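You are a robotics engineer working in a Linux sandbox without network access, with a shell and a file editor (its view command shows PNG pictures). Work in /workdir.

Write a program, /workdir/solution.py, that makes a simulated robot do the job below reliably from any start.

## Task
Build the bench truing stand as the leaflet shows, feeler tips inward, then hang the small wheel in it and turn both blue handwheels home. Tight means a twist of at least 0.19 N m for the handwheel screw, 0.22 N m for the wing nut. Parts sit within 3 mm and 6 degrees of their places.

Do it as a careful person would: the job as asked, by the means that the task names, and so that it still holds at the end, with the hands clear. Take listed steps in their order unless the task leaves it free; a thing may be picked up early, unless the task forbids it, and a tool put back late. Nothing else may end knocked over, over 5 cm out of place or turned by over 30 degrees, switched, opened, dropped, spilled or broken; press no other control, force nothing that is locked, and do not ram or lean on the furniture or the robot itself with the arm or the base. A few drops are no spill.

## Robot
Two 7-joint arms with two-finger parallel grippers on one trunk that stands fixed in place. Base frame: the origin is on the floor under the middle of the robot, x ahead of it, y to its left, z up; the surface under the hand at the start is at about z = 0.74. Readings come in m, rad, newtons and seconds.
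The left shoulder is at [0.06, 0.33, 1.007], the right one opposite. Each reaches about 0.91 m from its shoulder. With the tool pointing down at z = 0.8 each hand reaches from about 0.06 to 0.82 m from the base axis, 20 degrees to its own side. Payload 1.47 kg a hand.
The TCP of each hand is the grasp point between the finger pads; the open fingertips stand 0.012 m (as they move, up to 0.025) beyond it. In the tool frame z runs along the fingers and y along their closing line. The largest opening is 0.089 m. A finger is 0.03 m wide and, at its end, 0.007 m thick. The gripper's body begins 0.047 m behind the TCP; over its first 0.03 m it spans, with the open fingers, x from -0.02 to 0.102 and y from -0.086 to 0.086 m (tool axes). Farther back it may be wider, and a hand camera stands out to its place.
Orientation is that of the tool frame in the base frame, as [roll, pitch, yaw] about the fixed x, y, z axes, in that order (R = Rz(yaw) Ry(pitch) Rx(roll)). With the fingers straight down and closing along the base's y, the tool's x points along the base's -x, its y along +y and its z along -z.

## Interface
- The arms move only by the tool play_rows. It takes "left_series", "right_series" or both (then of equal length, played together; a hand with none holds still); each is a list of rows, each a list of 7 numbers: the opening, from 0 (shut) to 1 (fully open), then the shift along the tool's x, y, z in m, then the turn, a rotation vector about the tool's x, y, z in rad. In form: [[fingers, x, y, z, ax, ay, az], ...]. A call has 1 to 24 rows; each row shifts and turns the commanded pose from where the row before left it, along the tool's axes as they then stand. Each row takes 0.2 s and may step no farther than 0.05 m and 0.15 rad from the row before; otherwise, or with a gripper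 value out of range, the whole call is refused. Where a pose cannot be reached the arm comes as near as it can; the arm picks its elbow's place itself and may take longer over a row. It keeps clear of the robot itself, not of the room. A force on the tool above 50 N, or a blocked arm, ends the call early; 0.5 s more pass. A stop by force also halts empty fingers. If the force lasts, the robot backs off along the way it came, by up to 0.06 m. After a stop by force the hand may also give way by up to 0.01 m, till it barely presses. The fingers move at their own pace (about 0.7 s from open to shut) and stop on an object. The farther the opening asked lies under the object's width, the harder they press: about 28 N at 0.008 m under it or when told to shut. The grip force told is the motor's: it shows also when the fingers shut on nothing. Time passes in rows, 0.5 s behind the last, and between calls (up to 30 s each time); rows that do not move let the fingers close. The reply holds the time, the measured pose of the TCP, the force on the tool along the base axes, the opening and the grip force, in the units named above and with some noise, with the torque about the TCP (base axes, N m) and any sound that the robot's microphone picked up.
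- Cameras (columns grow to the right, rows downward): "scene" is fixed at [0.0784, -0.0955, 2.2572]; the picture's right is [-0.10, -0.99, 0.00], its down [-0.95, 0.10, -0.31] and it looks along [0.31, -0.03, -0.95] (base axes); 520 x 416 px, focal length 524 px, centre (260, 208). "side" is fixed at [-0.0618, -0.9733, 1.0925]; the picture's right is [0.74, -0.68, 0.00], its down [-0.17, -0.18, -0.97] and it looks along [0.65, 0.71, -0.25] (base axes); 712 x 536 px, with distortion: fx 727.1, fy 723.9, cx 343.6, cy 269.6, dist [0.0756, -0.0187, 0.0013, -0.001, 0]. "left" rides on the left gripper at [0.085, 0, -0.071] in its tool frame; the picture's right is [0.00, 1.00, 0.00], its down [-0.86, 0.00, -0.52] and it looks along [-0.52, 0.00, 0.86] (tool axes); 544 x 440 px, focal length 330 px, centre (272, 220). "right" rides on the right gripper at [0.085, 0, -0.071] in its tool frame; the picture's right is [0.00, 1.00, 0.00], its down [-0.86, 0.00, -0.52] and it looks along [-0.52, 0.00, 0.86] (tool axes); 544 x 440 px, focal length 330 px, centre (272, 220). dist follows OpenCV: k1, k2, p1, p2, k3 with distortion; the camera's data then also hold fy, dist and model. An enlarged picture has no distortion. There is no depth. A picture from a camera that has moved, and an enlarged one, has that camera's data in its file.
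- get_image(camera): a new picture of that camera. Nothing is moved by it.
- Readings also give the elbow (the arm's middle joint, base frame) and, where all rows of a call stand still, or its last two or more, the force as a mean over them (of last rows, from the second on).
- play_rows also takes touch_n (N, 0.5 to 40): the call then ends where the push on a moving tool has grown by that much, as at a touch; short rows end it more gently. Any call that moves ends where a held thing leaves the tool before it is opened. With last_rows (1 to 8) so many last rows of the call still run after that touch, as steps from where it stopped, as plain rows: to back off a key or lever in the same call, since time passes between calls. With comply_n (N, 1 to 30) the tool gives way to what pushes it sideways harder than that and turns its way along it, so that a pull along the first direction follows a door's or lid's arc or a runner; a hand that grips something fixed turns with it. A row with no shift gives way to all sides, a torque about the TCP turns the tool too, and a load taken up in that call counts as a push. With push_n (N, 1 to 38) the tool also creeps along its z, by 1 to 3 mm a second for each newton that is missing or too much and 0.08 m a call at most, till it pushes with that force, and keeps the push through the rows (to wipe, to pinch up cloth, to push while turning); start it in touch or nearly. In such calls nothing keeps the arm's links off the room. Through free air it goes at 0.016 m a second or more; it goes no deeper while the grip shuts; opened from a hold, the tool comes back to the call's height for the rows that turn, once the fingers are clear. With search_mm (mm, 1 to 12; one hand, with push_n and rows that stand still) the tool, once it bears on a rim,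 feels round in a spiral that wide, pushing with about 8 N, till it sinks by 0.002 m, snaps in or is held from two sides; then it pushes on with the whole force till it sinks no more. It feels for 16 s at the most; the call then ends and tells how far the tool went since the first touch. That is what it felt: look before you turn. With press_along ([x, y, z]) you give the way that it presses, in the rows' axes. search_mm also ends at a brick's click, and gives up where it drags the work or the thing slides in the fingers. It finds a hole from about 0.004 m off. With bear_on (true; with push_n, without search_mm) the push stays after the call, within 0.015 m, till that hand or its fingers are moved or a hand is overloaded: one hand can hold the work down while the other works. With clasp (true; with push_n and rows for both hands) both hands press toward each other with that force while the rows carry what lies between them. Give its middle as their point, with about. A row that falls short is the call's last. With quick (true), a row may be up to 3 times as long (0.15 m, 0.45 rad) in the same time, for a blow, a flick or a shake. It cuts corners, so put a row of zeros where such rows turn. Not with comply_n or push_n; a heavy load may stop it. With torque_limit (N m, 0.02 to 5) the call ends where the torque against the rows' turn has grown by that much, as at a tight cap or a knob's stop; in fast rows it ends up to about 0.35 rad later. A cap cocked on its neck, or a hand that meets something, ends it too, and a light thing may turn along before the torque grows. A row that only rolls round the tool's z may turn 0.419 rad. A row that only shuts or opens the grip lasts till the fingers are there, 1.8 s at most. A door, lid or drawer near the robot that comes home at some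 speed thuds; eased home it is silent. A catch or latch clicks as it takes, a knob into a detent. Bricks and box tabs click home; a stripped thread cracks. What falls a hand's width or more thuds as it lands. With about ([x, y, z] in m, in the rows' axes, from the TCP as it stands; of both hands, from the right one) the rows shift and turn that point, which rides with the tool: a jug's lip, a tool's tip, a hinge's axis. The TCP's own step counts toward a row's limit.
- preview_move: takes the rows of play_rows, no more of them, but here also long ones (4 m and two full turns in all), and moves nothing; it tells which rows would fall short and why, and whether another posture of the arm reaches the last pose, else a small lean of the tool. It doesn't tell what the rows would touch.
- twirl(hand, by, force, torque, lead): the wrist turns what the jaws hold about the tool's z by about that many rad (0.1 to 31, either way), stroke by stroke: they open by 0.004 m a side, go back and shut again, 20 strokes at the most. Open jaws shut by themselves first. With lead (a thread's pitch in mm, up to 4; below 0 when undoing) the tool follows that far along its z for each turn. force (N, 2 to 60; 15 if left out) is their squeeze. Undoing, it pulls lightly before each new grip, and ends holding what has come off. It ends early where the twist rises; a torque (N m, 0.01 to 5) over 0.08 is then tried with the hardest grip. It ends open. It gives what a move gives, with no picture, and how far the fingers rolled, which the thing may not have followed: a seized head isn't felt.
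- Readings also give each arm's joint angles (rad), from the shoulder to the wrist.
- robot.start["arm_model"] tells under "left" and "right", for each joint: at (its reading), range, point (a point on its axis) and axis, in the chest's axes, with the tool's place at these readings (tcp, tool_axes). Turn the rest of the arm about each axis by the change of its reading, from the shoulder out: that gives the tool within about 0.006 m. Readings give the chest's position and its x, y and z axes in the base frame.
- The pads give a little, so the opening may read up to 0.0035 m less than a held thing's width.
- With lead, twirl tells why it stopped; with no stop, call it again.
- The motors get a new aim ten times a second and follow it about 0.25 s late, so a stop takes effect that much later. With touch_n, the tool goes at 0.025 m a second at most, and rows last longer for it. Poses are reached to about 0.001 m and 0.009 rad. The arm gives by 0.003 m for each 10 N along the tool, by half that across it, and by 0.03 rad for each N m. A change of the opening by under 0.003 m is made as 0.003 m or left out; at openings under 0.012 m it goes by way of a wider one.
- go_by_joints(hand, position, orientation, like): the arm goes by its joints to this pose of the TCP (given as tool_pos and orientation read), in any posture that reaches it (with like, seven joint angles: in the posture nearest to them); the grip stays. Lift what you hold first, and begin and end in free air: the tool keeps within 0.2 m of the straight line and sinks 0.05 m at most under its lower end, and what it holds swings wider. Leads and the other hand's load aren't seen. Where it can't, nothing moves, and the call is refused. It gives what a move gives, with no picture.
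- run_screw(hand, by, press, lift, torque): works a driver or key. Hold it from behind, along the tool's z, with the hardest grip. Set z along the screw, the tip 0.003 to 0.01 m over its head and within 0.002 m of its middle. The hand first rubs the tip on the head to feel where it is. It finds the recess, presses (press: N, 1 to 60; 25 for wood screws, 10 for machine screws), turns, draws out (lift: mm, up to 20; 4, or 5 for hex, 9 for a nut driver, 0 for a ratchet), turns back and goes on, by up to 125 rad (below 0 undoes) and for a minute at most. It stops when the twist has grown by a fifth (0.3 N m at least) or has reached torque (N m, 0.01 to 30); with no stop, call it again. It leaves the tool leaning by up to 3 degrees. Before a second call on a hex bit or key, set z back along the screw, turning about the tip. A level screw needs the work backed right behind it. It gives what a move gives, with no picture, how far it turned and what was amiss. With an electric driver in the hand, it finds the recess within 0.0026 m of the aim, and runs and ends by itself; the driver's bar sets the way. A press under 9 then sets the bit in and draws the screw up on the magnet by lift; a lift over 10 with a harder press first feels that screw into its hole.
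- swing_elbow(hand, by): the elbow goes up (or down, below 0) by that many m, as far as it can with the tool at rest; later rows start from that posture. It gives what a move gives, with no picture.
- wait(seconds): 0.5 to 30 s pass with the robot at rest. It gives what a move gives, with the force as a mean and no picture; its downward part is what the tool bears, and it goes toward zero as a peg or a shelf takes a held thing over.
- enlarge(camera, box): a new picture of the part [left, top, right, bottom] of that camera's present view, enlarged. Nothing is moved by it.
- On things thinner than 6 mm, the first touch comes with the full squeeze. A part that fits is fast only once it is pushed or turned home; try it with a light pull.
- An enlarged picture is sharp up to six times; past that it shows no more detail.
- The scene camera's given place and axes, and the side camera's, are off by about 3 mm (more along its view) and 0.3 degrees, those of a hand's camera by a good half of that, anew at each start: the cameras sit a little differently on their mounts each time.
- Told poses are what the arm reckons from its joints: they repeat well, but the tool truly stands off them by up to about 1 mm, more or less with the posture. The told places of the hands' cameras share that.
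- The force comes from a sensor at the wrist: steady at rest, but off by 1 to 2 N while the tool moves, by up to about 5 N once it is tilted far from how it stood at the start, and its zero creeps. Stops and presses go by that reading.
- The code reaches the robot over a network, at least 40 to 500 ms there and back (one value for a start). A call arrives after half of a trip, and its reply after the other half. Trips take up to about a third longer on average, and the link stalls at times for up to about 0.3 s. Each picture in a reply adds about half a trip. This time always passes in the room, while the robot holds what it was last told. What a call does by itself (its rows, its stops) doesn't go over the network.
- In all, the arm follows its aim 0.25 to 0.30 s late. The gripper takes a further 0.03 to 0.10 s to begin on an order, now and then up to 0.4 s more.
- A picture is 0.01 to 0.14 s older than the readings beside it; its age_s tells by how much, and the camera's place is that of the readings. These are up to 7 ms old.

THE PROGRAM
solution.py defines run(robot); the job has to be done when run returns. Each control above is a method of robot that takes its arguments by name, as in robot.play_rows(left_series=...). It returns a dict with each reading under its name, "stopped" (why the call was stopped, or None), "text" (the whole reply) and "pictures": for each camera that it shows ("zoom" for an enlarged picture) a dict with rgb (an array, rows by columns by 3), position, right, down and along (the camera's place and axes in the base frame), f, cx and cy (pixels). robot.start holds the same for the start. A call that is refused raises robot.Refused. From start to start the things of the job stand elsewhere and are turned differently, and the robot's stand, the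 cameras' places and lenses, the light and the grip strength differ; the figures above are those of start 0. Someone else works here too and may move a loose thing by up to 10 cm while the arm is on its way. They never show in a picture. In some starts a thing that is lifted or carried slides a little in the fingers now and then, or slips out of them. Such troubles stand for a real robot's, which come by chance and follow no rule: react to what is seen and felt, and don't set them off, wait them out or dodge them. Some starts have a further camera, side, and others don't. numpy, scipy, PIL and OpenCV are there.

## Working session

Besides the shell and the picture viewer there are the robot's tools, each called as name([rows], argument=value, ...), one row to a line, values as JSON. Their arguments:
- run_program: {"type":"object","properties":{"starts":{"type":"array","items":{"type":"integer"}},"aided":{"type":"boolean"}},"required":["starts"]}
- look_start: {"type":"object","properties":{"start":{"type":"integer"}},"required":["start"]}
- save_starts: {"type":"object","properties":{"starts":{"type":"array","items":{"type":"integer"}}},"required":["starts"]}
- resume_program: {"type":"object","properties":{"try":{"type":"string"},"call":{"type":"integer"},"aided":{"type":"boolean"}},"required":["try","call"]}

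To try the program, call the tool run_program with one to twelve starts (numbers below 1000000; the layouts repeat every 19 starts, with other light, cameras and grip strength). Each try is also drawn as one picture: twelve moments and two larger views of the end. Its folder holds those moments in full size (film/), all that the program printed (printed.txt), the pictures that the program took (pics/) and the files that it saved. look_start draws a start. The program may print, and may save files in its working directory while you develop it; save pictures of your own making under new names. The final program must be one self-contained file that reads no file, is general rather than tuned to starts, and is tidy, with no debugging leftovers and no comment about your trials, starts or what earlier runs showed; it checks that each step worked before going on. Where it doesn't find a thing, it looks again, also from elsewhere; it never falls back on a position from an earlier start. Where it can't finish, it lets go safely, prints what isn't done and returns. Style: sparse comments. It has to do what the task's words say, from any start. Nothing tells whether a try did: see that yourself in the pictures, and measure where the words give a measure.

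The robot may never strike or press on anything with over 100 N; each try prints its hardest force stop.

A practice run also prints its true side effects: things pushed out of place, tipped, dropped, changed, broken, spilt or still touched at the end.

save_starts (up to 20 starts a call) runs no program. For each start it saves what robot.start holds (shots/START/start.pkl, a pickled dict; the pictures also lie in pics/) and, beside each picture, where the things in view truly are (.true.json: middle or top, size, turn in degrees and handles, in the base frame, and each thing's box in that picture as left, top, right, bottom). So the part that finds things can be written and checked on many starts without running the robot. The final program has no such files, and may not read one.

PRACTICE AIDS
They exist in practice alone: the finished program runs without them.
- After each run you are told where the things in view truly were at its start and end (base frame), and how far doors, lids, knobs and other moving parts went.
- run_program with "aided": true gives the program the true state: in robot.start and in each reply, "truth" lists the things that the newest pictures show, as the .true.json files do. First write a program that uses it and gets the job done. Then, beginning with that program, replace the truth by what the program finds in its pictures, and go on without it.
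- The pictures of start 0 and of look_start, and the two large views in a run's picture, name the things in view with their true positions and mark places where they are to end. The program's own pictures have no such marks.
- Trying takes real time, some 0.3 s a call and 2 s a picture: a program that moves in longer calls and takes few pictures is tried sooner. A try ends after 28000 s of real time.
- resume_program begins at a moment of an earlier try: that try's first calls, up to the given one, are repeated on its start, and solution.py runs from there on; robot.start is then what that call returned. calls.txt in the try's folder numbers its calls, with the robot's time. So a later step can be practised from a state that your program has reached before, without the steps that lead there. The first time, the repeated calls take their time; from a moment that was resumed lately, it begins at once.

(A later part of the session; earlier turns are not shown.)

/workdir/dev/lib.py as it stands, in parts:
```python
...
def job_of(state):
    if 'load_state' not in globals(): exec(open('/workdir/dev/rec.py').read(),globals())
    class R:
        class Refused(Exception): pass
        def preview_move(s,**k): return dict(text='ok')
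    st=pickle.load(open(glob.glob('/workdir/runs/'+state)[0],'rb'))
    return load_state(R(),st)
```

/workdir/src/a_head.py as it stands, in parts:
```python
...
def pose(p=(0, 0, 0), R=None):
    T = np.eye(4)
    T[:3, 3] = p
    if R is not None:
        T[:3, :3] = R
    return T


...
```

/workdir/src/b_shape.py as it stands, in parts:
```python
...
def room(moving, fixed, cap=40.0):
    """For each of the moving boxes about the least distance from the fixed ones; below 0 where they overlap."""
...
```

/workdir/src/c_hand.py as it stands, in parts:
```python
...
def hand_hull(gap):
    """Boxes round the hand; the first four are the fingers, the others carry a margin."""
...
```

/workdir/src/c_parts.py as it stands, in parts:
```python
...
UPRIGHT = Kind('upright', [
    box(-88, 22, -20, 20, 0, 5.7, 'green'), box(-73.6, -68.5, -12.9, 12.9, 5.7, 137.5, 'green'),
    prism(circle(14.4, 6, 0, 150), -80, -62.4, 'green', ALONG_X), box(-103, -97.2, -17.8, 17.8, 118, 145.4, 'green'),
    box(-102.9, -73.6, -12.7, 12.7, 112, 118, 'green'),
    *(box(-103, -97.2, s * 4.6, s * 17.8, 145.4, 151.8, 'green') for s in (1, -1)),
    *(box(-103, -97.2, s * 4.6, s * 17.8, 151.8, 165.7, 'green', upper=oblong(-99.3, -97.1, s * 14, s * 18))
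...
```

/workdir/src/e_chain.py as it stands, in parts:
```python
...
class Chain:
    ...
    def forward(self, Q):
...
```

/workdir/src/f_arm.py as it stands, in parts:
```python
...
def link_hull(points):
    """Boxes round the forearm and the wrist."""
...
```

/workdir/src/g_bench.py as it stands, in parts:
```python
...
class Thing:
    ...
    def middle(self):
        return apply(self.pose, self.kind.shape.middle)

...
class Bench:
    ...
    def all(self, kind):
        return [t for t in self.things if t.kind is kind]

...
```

View /tmp/m.png

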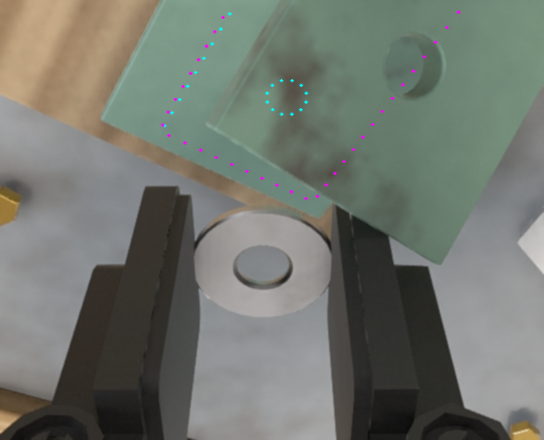

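```bash
cd /workdir/dev; cat > t_dbg3.py <<'EOF'
from t_dbg import *
job=job_of('037_start49/state_4_*'); B=job.bench; arm=job.arms[1]
C=[c for c in pickle.load(open('/workdir/runs/037_start49/calls.pkl','rb')) if 'right_joint angles' in c['rd'] and 64<c['n']<163]
up=[t for t in B.all(UPRIGHT) if t.middle[1]<0][0]
for a,b in zip(C,C[1:]):
    Q=np.linspace(a['rd']['right_joint angles'],b['rd']['right_joint angles'],30); tools,_,pts=arm.chain.forward(Q)
    R=room(np.concatenate([tools[:,None]@hand_hull(1000*b['rd']['right_finger_gap']),link_hull(pts)],1),up.pose@UPRIGHT.hull,80); i,j=np.unravel_index(R.argmin(),R.shape)
    if R.min()<45: print(b['n'],b['name'][:4],'%.0f'%R.min(),'at',i,'box',j,tools[i,:3,3].round(),'dq',(Q[-1]-Q[0]).round(2))
f=cv2.imread('/workdir/runs/037_start49/film/03_306s.png'); g=cv2.imread('/workdir/runs/037_start49/film/04_487s.png'); print(f.shape); h,w=f.shape[:2]
cv2.imwrite('/tmp/m.png',np.hstack([cv2.resize(x[int(h*.25):int(h*.65),int(w*.28):int(w*.65)],(600,500),interpolation=cv2.INTER_CUBIC) for x in (f,g)]))
EOF
python3 t_dbg3.py
```

```text
66 play 2 at 0 box 4 [507. -56. 913.] dq [ 0.   -0.09  0.01 -0.03  0.04  0.13 -0.02]
68 play -2 at 0 box 2 [494. -60. 956.] dq [ 0.    0.    0.   -0.   -0.01  0.    0.01]
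69 go_b -1 at 0 box 2 [494. -58. 956.] dq [-0.63 -0.21 -0.06  0.04  0.33  0.49  0.01]
85 go_b 26 at 27 box 5 [383. -62. 844.] dq [ 0.52  0.24  0.06 -0.09  0.18 -0.26  0.1 ]
87 play 23 at 29 box 5 [381. -53. 833.] dq [-0.11  0.15 -0.04 -0.09  0.15  0.24 -0.24]
88 play 22 at 21 box 10 [381. -54. 820.] dq [-0.    0.04  0.   -0.    0.02 -0.03 -0.04]
89 play 21 at 29 box 10 [382. -53. 812.] dq [-0.    0.01  0.   -0.01  0.01 -0.   -0.01]
90 play 21 at 0 box 10 [382. -53. 812.] dq [ 0.    0.02  0.    0.    0.   -0.01 -0.01]
91 play 18 at 29 box 5 [381. -54. 804.] dq [0. 0. 0. 0. 0. 0. 0.]
92 play 14 at 22 box 5 [392. -73. 834.] dq [-0.04 -0.09 -0.04 -0.02 -0.09  0.1   0.06]
94 go_b 15 at 0 box 5 [395. -79. 843.] dq [-0.08 -0.67 -0.06  0.17 -0.1   0.33  0.18]
95 go_b 30 at 24 box 5 [382. -96. 858.] dq [ 0.32  0.48  0.25 -0.06 -0.85 -0.8  -2.26]
97 play 36 at 2 box 5 [387. -63. 833.] dq [-0.01  0.08 -0.    0.05  0.01 -0.13 -0.02]
98 play 37 at 29 box 5 [385. -65. 800.] dq [-0.   -0.01  0.    0.    0.02  0.   -0.01]
99 play 37 at 0 box 5 [385. -65. 800.] dq [ 0.    0.   -0.   -0.01 -0.02  0.01  0.01]
100 play 37 at 29 box 5 [385. -65. 800.] dq [-0.01 -0.    0.    0.01  0.02 -0.01 -0.02]
101 play 37 at 6 box 5 [385. -65. 797.] dq [ 0.    0.03 -0.    0.   -0.01 -0.03  0.01]
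102 play 37 at 0 box 5 [385. -65. 789.] dq [ 0.01  0.   -0.   -0.   -0.01  0.01  0.03]
103 play 37 at 29 box 5 [386. -66. 789.] dq [-0.01 -0.    0.    0.    0.01 -0.01 -0.03]
104 play 37 at 0 box 5 [386. -66. 789.] dq [ 0.01  0.   -0.    0.   -0.01 -0.    0.03]
105 play 42 at 0 box 5 [385. -66. 788.] dq [0. 0. 0. 0. 0. 0. 0.]
106 play 42 at 12 box 5 [385. -65. 808.] dq [-0.01 -0.12  0.01 -0.03  0.03  0.15 -0.02]
107 go_b 40 at 29 box 10 [373.  28. 877.] dq [ 0.32  0.05 -0.14 -0.17 -0.03  0.05  2.31]
108 go_b 36 at 29 box 10 [391.  19. 843.] dq [-0.03  0.13 -0.01 -0.08 -0.    0.05 -0.04]
110 go_b 32 at 29 box 10 [392.  16. 820.] dq [-0.02  0.04  0.    0.02  0.03 -0.06 -0.04]
112 play 30 at 29 box 10 [393.  15. 814.] dq [-0.01  0.01  0.    0.    0.01 -0.02 -0.01]
113 play 30 at 0 box 10 [393.  15. 814.] dq [ 0.01 -0.   -0.    0.   -0.01 -0.01  0.01]
114 play 31 at 29 box 10 [393.  16. 813.] dq [-0.    0.01  0.   -0.    0.01  0.    0.  ]
115 play 31 at 29 box 10 [392.  16. 813.] dq [ 0. -0.  0.  0.  0.  0.  0.]
116 play 31 at 0 box 10 [392.  16. 813.] dq [ 0.    0.04  0.    0.01 -0.   -0.06  0.  ]
117 play 31 at 0 box 10 [391.  16. 792.] dq [-0.    0.    0.   -0.    0.    0.   -0.01]
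118 play 31 at 0 box 10 [392.  16. 792.] dq [ 0.  0.  0. -0.  0.  0.  0.]
119 play 31 at 29 box 10 [392.  16. 840.] dq [-0.01 -0.1   0.01 -0.02  0.    0.12  0.  ]
121 play 31 at 29 box 10 [391.  15. 839.] dq [0. 0. 0. 0. 0. 0. 0.]
122 go_b 31 at 0 box 10 [391.  15. 839.] dq [-0.02 -0.2   0.01 -0.28  0.    0.47 -0.  ]
123 go_b 41 at 15 box 2 [ 475. -126.  997.] dq [-0.28 -0.1  -0.19  0.22 -0.43 -0.09  0.92]
134 go_b 34 at 28 box 6 [610. -85. 951.] dq [ 0.41  0.06  0.02 -0.36 -0.08  0.02  0.16]
135 go_b 34 at 1 box 5 [609. -65. 961.] dq [ 0.43  0.05  0.   -0.35 -0.09 -0.01  0.16]
151 go_b 37 at 25 box 0 [ 562.  -28. 1000.] dq [-0.41 -0.1  -0.11  0.35  0.34 -0.07 -0.95]
152 go_b 40 at 0 box 0 [568. -67. 984.] dq [-0.33 -0.1  -0.18  0.34  0.32 -0.04 -0.93]
162 go_b 17 at 26 box 10 [ 499. -203.  853.] dq [ 0.35  0.08 -0.01 -0.19 -0.01  0.12 -1.91]
(400, 640, 3)
```

View /tmp/m.png

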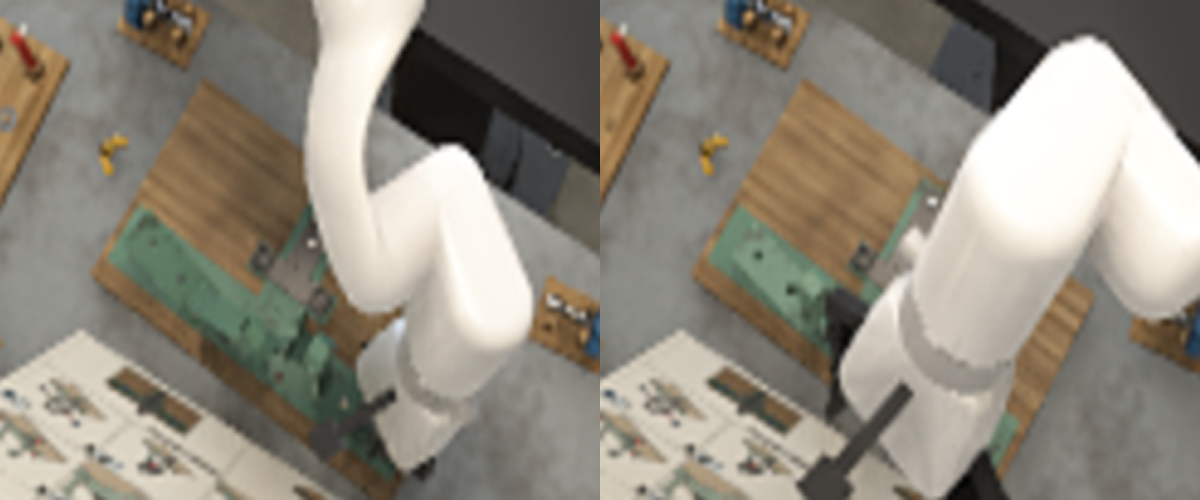

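```bash
cd /workdir; wc src/*.py; cat src/f_arm.py
```

```text
   114    345   2575 src/a_head.py
   151   1052   7389 src/b_shape.py
    32    264   1802 src/c_hand.py
   219   2045  13488 src/c_parts.py
   164   1013   7362 src/d_vision.py
   195   1589  11487 src/d_wfit.py
    77    536   3961 src/e_chain.py
   266   1528  13115 src/f_arm.py
   210   1443  11535 src/g_bench.py
   163   1233   8908 src/h_plan.py
   639   3734  33541 src/i_job.py
  2230  14782 115163 total
# ---------------------------------------------------------------- the arms

def link_hull(points):
    """Boxes round the forearm and the wrist."""
    a, b = points[:, [3, 5]], points[:, [5, 6]]
    z = (b - a) / np.linalg.norm(b - a, axis=2, keepdims=True)
    x = np.cross(z, Z) + 1e-6
    x /= np.linalg.norm(x, axis=2, keepdims=True)
    hull = np.tile(np.eye(4), (len(points), 2, 1, 1))
    hull[:, :, :3] = np.stack([70 * x, 50 * np.cross(z, x), (b - a) / 2 + 40 * z, (a + b) / 2], 3)
    return hull


def aimed(eye, target, up):
    """The tool pose whose camera stands at `eye` and looks at `target`."""
    along = np.asarray(target, float) - eye
    return frame(eye, along, np.cross(along, up)) @ inv(MOUNT)


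class Arm:
    def __init__(self, robot, side, readings):
        self.robot, self.side, self.readings = robot, side, readings
        chest = pose(1000 * np.array(readings['chest position']), np.array(readings['chest axes']).T)
        self.chain = Chain(readings['arm_model'][side], chest)
        self.lens, self.bias = robot.start['pictures'][side], np.zeros(3)
        self.bias = (camera_of(self.lens) - self.pose @ MOUNT)[:3, 3]
        self.aim, self.opening = self.pose, self.gap
        self.mount, self.white = MOUNT, np.ones(3)
        self.held, self.grip, self.width = None, np.eye(4), 0.0
        outward = np.sign(self.chain.shoulder[1])
        self.berth = frame((330, 500 * outward, 1110), -Z, (1, outward, 0))
        self.parked = False

    def read(self, name):
        return np.array(self.readings[f'{self.side}_{name}'], float)

    @property
    def pose(self):
        R = Rotation.from_euler('xyz', self.read('orientation')).as_matrix()
        return pose(1000 * self.read('tool_pos') + self.bias, R)

    @property
    def gap(self):
        return 1000 * float(self.read('finger_gap'))

    @property
    def joints(self):
        return self.read('joint angles')

    @property
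    def force(self):
        return self.read('wrist_force')

    @property
    def twist(self):
        return -float(self.read('moment') @ self.pose[:3, 2])

    @property
    def hull(self):
        points = self.chain.forward(self.joints[None])[2]
        return np.concatenate([self.pose @ hand_hull(self.gap), link_hull(points)[0]])

    def call(self, name, **arguments):
        try:
            reply = getattr(self.robot, name)(**arguments)
        except self.robot.Refused as refusal:
            raise Trouble(f'the robot refused a move ({refusal})')
        self.readings.update(reply)
        return reply

    def rows(self, path, gaps):
        steps = [inv(a) @ b for a, b in zip([self.aim, *path], path)]
        return [[float(np.clip(g / WIDEST, 0, 1)), *(s[:3, 3] / 1000).tolist(), *rotvec(s).tolist()]
                for s, g in zip(steps, gaps)]

    def play(self, path, gap=None, **options):
        """One row for each pose; gives the reason if the arm stopped early."""
        gaps = np.broadcast_to(self.opening if gap is None else gap, len(path))
        for i in range(0, len(path), 24):
            part = path[i:i + 24]
            stopped = self.call('play_rows', **{self.side + '_series': self.rows(part, gaps[i:])}, **options)['stopped']
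            self.opening = float(gaps[i + len(part) - 1])
            self.arrive(part[-1], stopped or 'push_n' in options)
            if stopped:
                return stopped
        return None

    def take(self, thing):
        self.held, self.grip, self.width = thing, inv(self.pose) @ thing.pose, self.gap

    def arrive(self, goal, gave_way):
        """Notes where the arm now aims, and checks that it still holds what it held."""
        thing, (off, twist) = self.held, apart(goal, self.pose)
        self.aim = self.pose if gave_way or off > 2 or twist > 0.03 else goal
        if thing and self.opening < self.width - 1 and self.gap < 0.65 * self.opening + 0.35 * self.width:
            self.held = None
            if thing.seat is None:
                thing.pose, thing.known = self.pose @ self.grip, False
            raise Slipped(f'the {thing.kind.name} has left the fingers')

    def line(self, goal, pace=30.0, spin=0.14):
        off, twist = apart(self.aim, goal)
        n = int(max(off / pace, twist / spin)) + 1
        return list(glide(self.aim, goal, np.arange(1, n + 1) / n))

    def move(self, goal, pace=30.0, gap=None):
        self.confirm(goal, self.play(self.line(goal, pace), gap))

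    def confirm(self, goal, stopped):
        if stopped or apart(self.pose, goal)[0] > 15:
            raise Trouble(f'the {self.side} arm did not arrive ({stopped})')

    def touch(self, goal, force=3.0, pace=2.0):
        """Creeps toward the goal; tells whether it met something, twice at the same place."""
        for attempt in range(5):
            before, stopped = self.pose, self.play(self.line(goal, pace, 0.03), touch_n=force)
            if not stopped:
                return False
            if 'limit' in stopped or attempt and apart(before, self.pose)[0] < 0.6:
                break
        return True

    def feel(self, along, force=6.0, width=2.5):
        """Feels round for a hole and presses into it."""
        self.play([self.aim] * 2, push_n=force, search_mm=width, press_along=(along @ self.aim[:3, :3]).tolist())

    def probe(self, along):
        """Taps round about with the held thing till it slips into its hole."""
        start, across = moved(self.pose, -3 * along), frame(along, along, Z)[:3, :2]
        for offset in np.vstack([circle(1.4, 3), circle(1.8, 3, phase=PI), circle(3.2, 7)]):
            self.move(moved(self.pose, along * (along @ (start - self.pose)[:3, 3])), 5)
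            self.settle(moved(start, across @ offset))
            self.touch(moved(self.aim, 10 * along), 4, 1.5)
            if along @ (self.pose - start)[:3, 3] > 7:
                return

    def wiggle(self, along, point, swing, force=4.0):
        """Presses while it turns to and fro round that line."""
        path = [turned(self.aim, along * swing * np.sin(a), point) for a in np.linspace(0, 2 * PI, 17)[1:]]
        self.play(path, push_n=force, press_along=(along @ self.aim[:3, :3]).tolist())

    def roll(self, by, step=0.4, lead=0.0, **options):
        """Turns about the tool's z, following a thread of that lead; gives how far it came and why it stopped."""
        start, angles = self.aim, np.linspace(0, by, int(abs(by) / step) + 2)[1:]
        stopped = self.play([start @ turn(Z, a) @ shift(z=lead * a / (2 * PI)) for a in angles], **options)
        return by / 2 + wrap(rotvec(inv(start) @ self.pose)[2] - by / 2), stopped

    def holds_back(self, along):
        """Tells by a light pull whether the held thing is fast."""
        start = self.pose
        return self.touch(moved(self.aim, 4 * along), 2.5, 0.7) and apart(start, self.pose)[0] < 2.5

    def set_gap(self, gap):
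        self.play([self.aim], gap)

    def settle(self, goal, within=0.4):
        """Goes to the goal and takes out what the joints lag behind."""
        for _ in range(3):
            off, twist = apart(self.pose, goal)
            if off < within and twist < 0.006:
                break
            self.aim = self.pose
            self.move(goal, 10)

    def rooms(self, tools, gap, fixed, load=(), points=None):
        """The room left round each box of the hand, of what it carries and of the arm, for each tool pose."""
        hull = np.concatenate([hand_hull(gap), load]) if len(load) else hand_hull(gap)
        moving = tools[:, None] @ hull
        if points is not None:
            moving = np.concatenate([moving, link_hull(points)], 1)
        return room(moving, fixed)

    def clearance(self, tools, gap, fixed, points=None):
        return self.rooms(tools, gap, fixed, points=points).min(1)

    def exits(self, T, count):
        """Poses that lead away from T: straight up, straight back, and up with the wrist tipped toward the shoulder."""
        inward = unit((self.chain.shoulder - T[:3, 3]) * (1, 1, 0))
        exits = [moved(T, far * way) for way in (Z, -T[:3, 2]) for far in (30, 60, 110, 170, 250)]
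        for far in np.geomspace(30, 350, count):
            tipped = turned(T, np.cross(Z, inward) * dice.uniform(-0.2, 1) * far / 350, T[:3, 3])
            exits.append(moved(tipped, far * unit(Z + 0.4 * inward + dice.normal(0, 0.5, 3))))
        return exits

    def route(self, goal, fixed, count):
        """Postures that lead to the goal by free, straight moves of the joints; none if it finds no way."""
        load = self.grip @ self.held.kind.hull if self.held else ()
        lane = [pose((340, y, 1120), self.berth[:3, :3]) for y in range(-450, 451, 150)]
        Q, strain, _ = self.chain.solve(np.array([goal, *self.exits(self.aim, count), *self.exits(goal, count), *lane]))
        if not np.isfinite(strain[0]):
            raise Trouble(f'the {self.side} arm does not reach so far')
        Q[-len(lane):, 6] = (self.joints[6] + Q[0, 6]) / 2
        Q = np.vstack([self.joints, np.clip(Q[np.isfinite(strain)], *self.chain.limits.T)])
        ends, _, points = self.chain.forward(Q[:2])
        given = self.rooms(ends, self.gap, fixed, load, points) - 1.5

        def risk(Q):
            tools, _, points = self.chain.forward(Q)
            far = np.linalg.norm((tools[:, None, :3, 3] - ends[:, :3, 3]) * (1, 1, 0.2), axis=2)
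            wanted = np.minimum((given + 0.2 * np.maximum(far - 20, 0)[..., None]).min(1), 38)
            free = self.rooms(tools, self.gap, fixed, load, points)
            tight = np.max(np.maximum(wanted - free, 0) / (np.abs(free) + 2), 1)
            return np.where(free.min(1) < np.minimum(wanted.min(1), 5), np.inf, 3 * tight)

        risks = risk(Q)
        Q, risks = Q[risks < 20], risks[risks < 20]
        cost = 0.7 + np.linalg.norm((Q[:, None] - Q) * (1, 1, 1, 1, 0.6, 0.6, 0.3), axis=2)
        risks, tested, fresh = np.maximum(risks[:, None], risks), np.full(cost.shape, np.inf), np.ones(cost.shape, bool)
        for share in 0.5, 0.2, 0.8:
            for pairs in np.array_split(np.argwhere(np.triu((risks < 20) & (cost > 1.1))), len(Q) ** 2 // 600 + 1):
                i, j = pairs.T
                risks[i, j] = risks[j, i] = np.maximum(risks[i, j], risk(Q[i] + share * (Q[j] - Q[i])))
        bound = cost + risks
        for attempt in range(600):
            way = cheapest_way(bound)
            legs = [leg for leg in zip(way, way[1:]) if fresh[leg]]
            if not legs or attempt > 80 and cheapest_way(tested):
                break
            i, j = leg = legs[-(attempt % 2)]
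            steps = int(np.abs(Q[j] - Q[i]) @ (60, 70, 30, 55, 30, 40, 16)) + 4
            fresh[leg], tested[leg] = False, cost[leg] + risk(np.linspace(Q[i], Q[j], steps)).max()
            bound[leg] = tested[leg]
        return Q[cheapest_way(tested)]

    def hop(self, goal, joints):
        stopped = self.call('go_by_joints', hand=self.side, position=((goal[:3, 3] - self.bias) / 1000).tolist(),
                            orientation=Rotation.from_matrix(goal[:3, :3]).as_euler('xyz').tolist(),
                            like=joints.tolist())['stopped']
        self.arrive(goal, stopped)
        self.confirm(goal, stopped)

    def travel(self, goal, fixed, gap=None):
        """Goes round the fixed boxes to the goal, in hops that bow but little."""
        if gap is not None and gap < self.opening - 1:
            self.set_gap(gap)
        if max(apart(self.aim, goal)) > 0.01:
            Q = self.route(goal, fixed, 20)
            Q = Q if len(Q) else self.route(goal, fixed, 90)
            if not len(Q):
                raise Trouble(f'the {self.side} arm finds no free way')
            postures = []
            for a, b in zip(Q, Q[1:]):
                p = self.chain.forward(np.linspace(a, b, 9))[0][:, :3, 3]
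                bow = np.linalg.norm(p - np.linspace(p[0], p[-1], 9), axis=1).max()
                postures += list(np.linspace(a, b, int(np.sqrt(bow / 45)) + 2)[1:])
            for T, q in zip([*self.chain.forward(np.array(postures))[0][:-1], goal], postures):
                self.hop(T, q)
        if gap is not None and gap > self.opening + 1:
            self.set_gap(gap)

    def picture(self):
        return self.robot.get_image(camera=self.side)['pictures'][self.side]

    def view(self, picture, gap=None):
        return View(picture, self.side, self.mount, self.white, self.gap if gap is None else gap)

    def look(self, point=None, span=0.0):
        """A picture; with a point, enlarged so that it shows about `span` round it."""
        if point is None:
            return self.view(self.picture())
        q, lens = apply(inv(self.pose @ self.mount), point), self.lens
        size, scale = np.array(lens['rgb'].shape[1::-1]), lens['f'] / max(q[2], 1)
        half = size / 2 * np.clip(2 * span * scale / size[1], 1 / 6, 1)
        middle = np.clip((lens['cx'], lens['cy']) + scale * q[:2], half, size - half)
        part = np.r_[middle - half, middle + half].round().astype(int).tolist()
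        return self.view(self.robot.enlarge(camera=self.side, box=part)['pictures']['zoom'])
```

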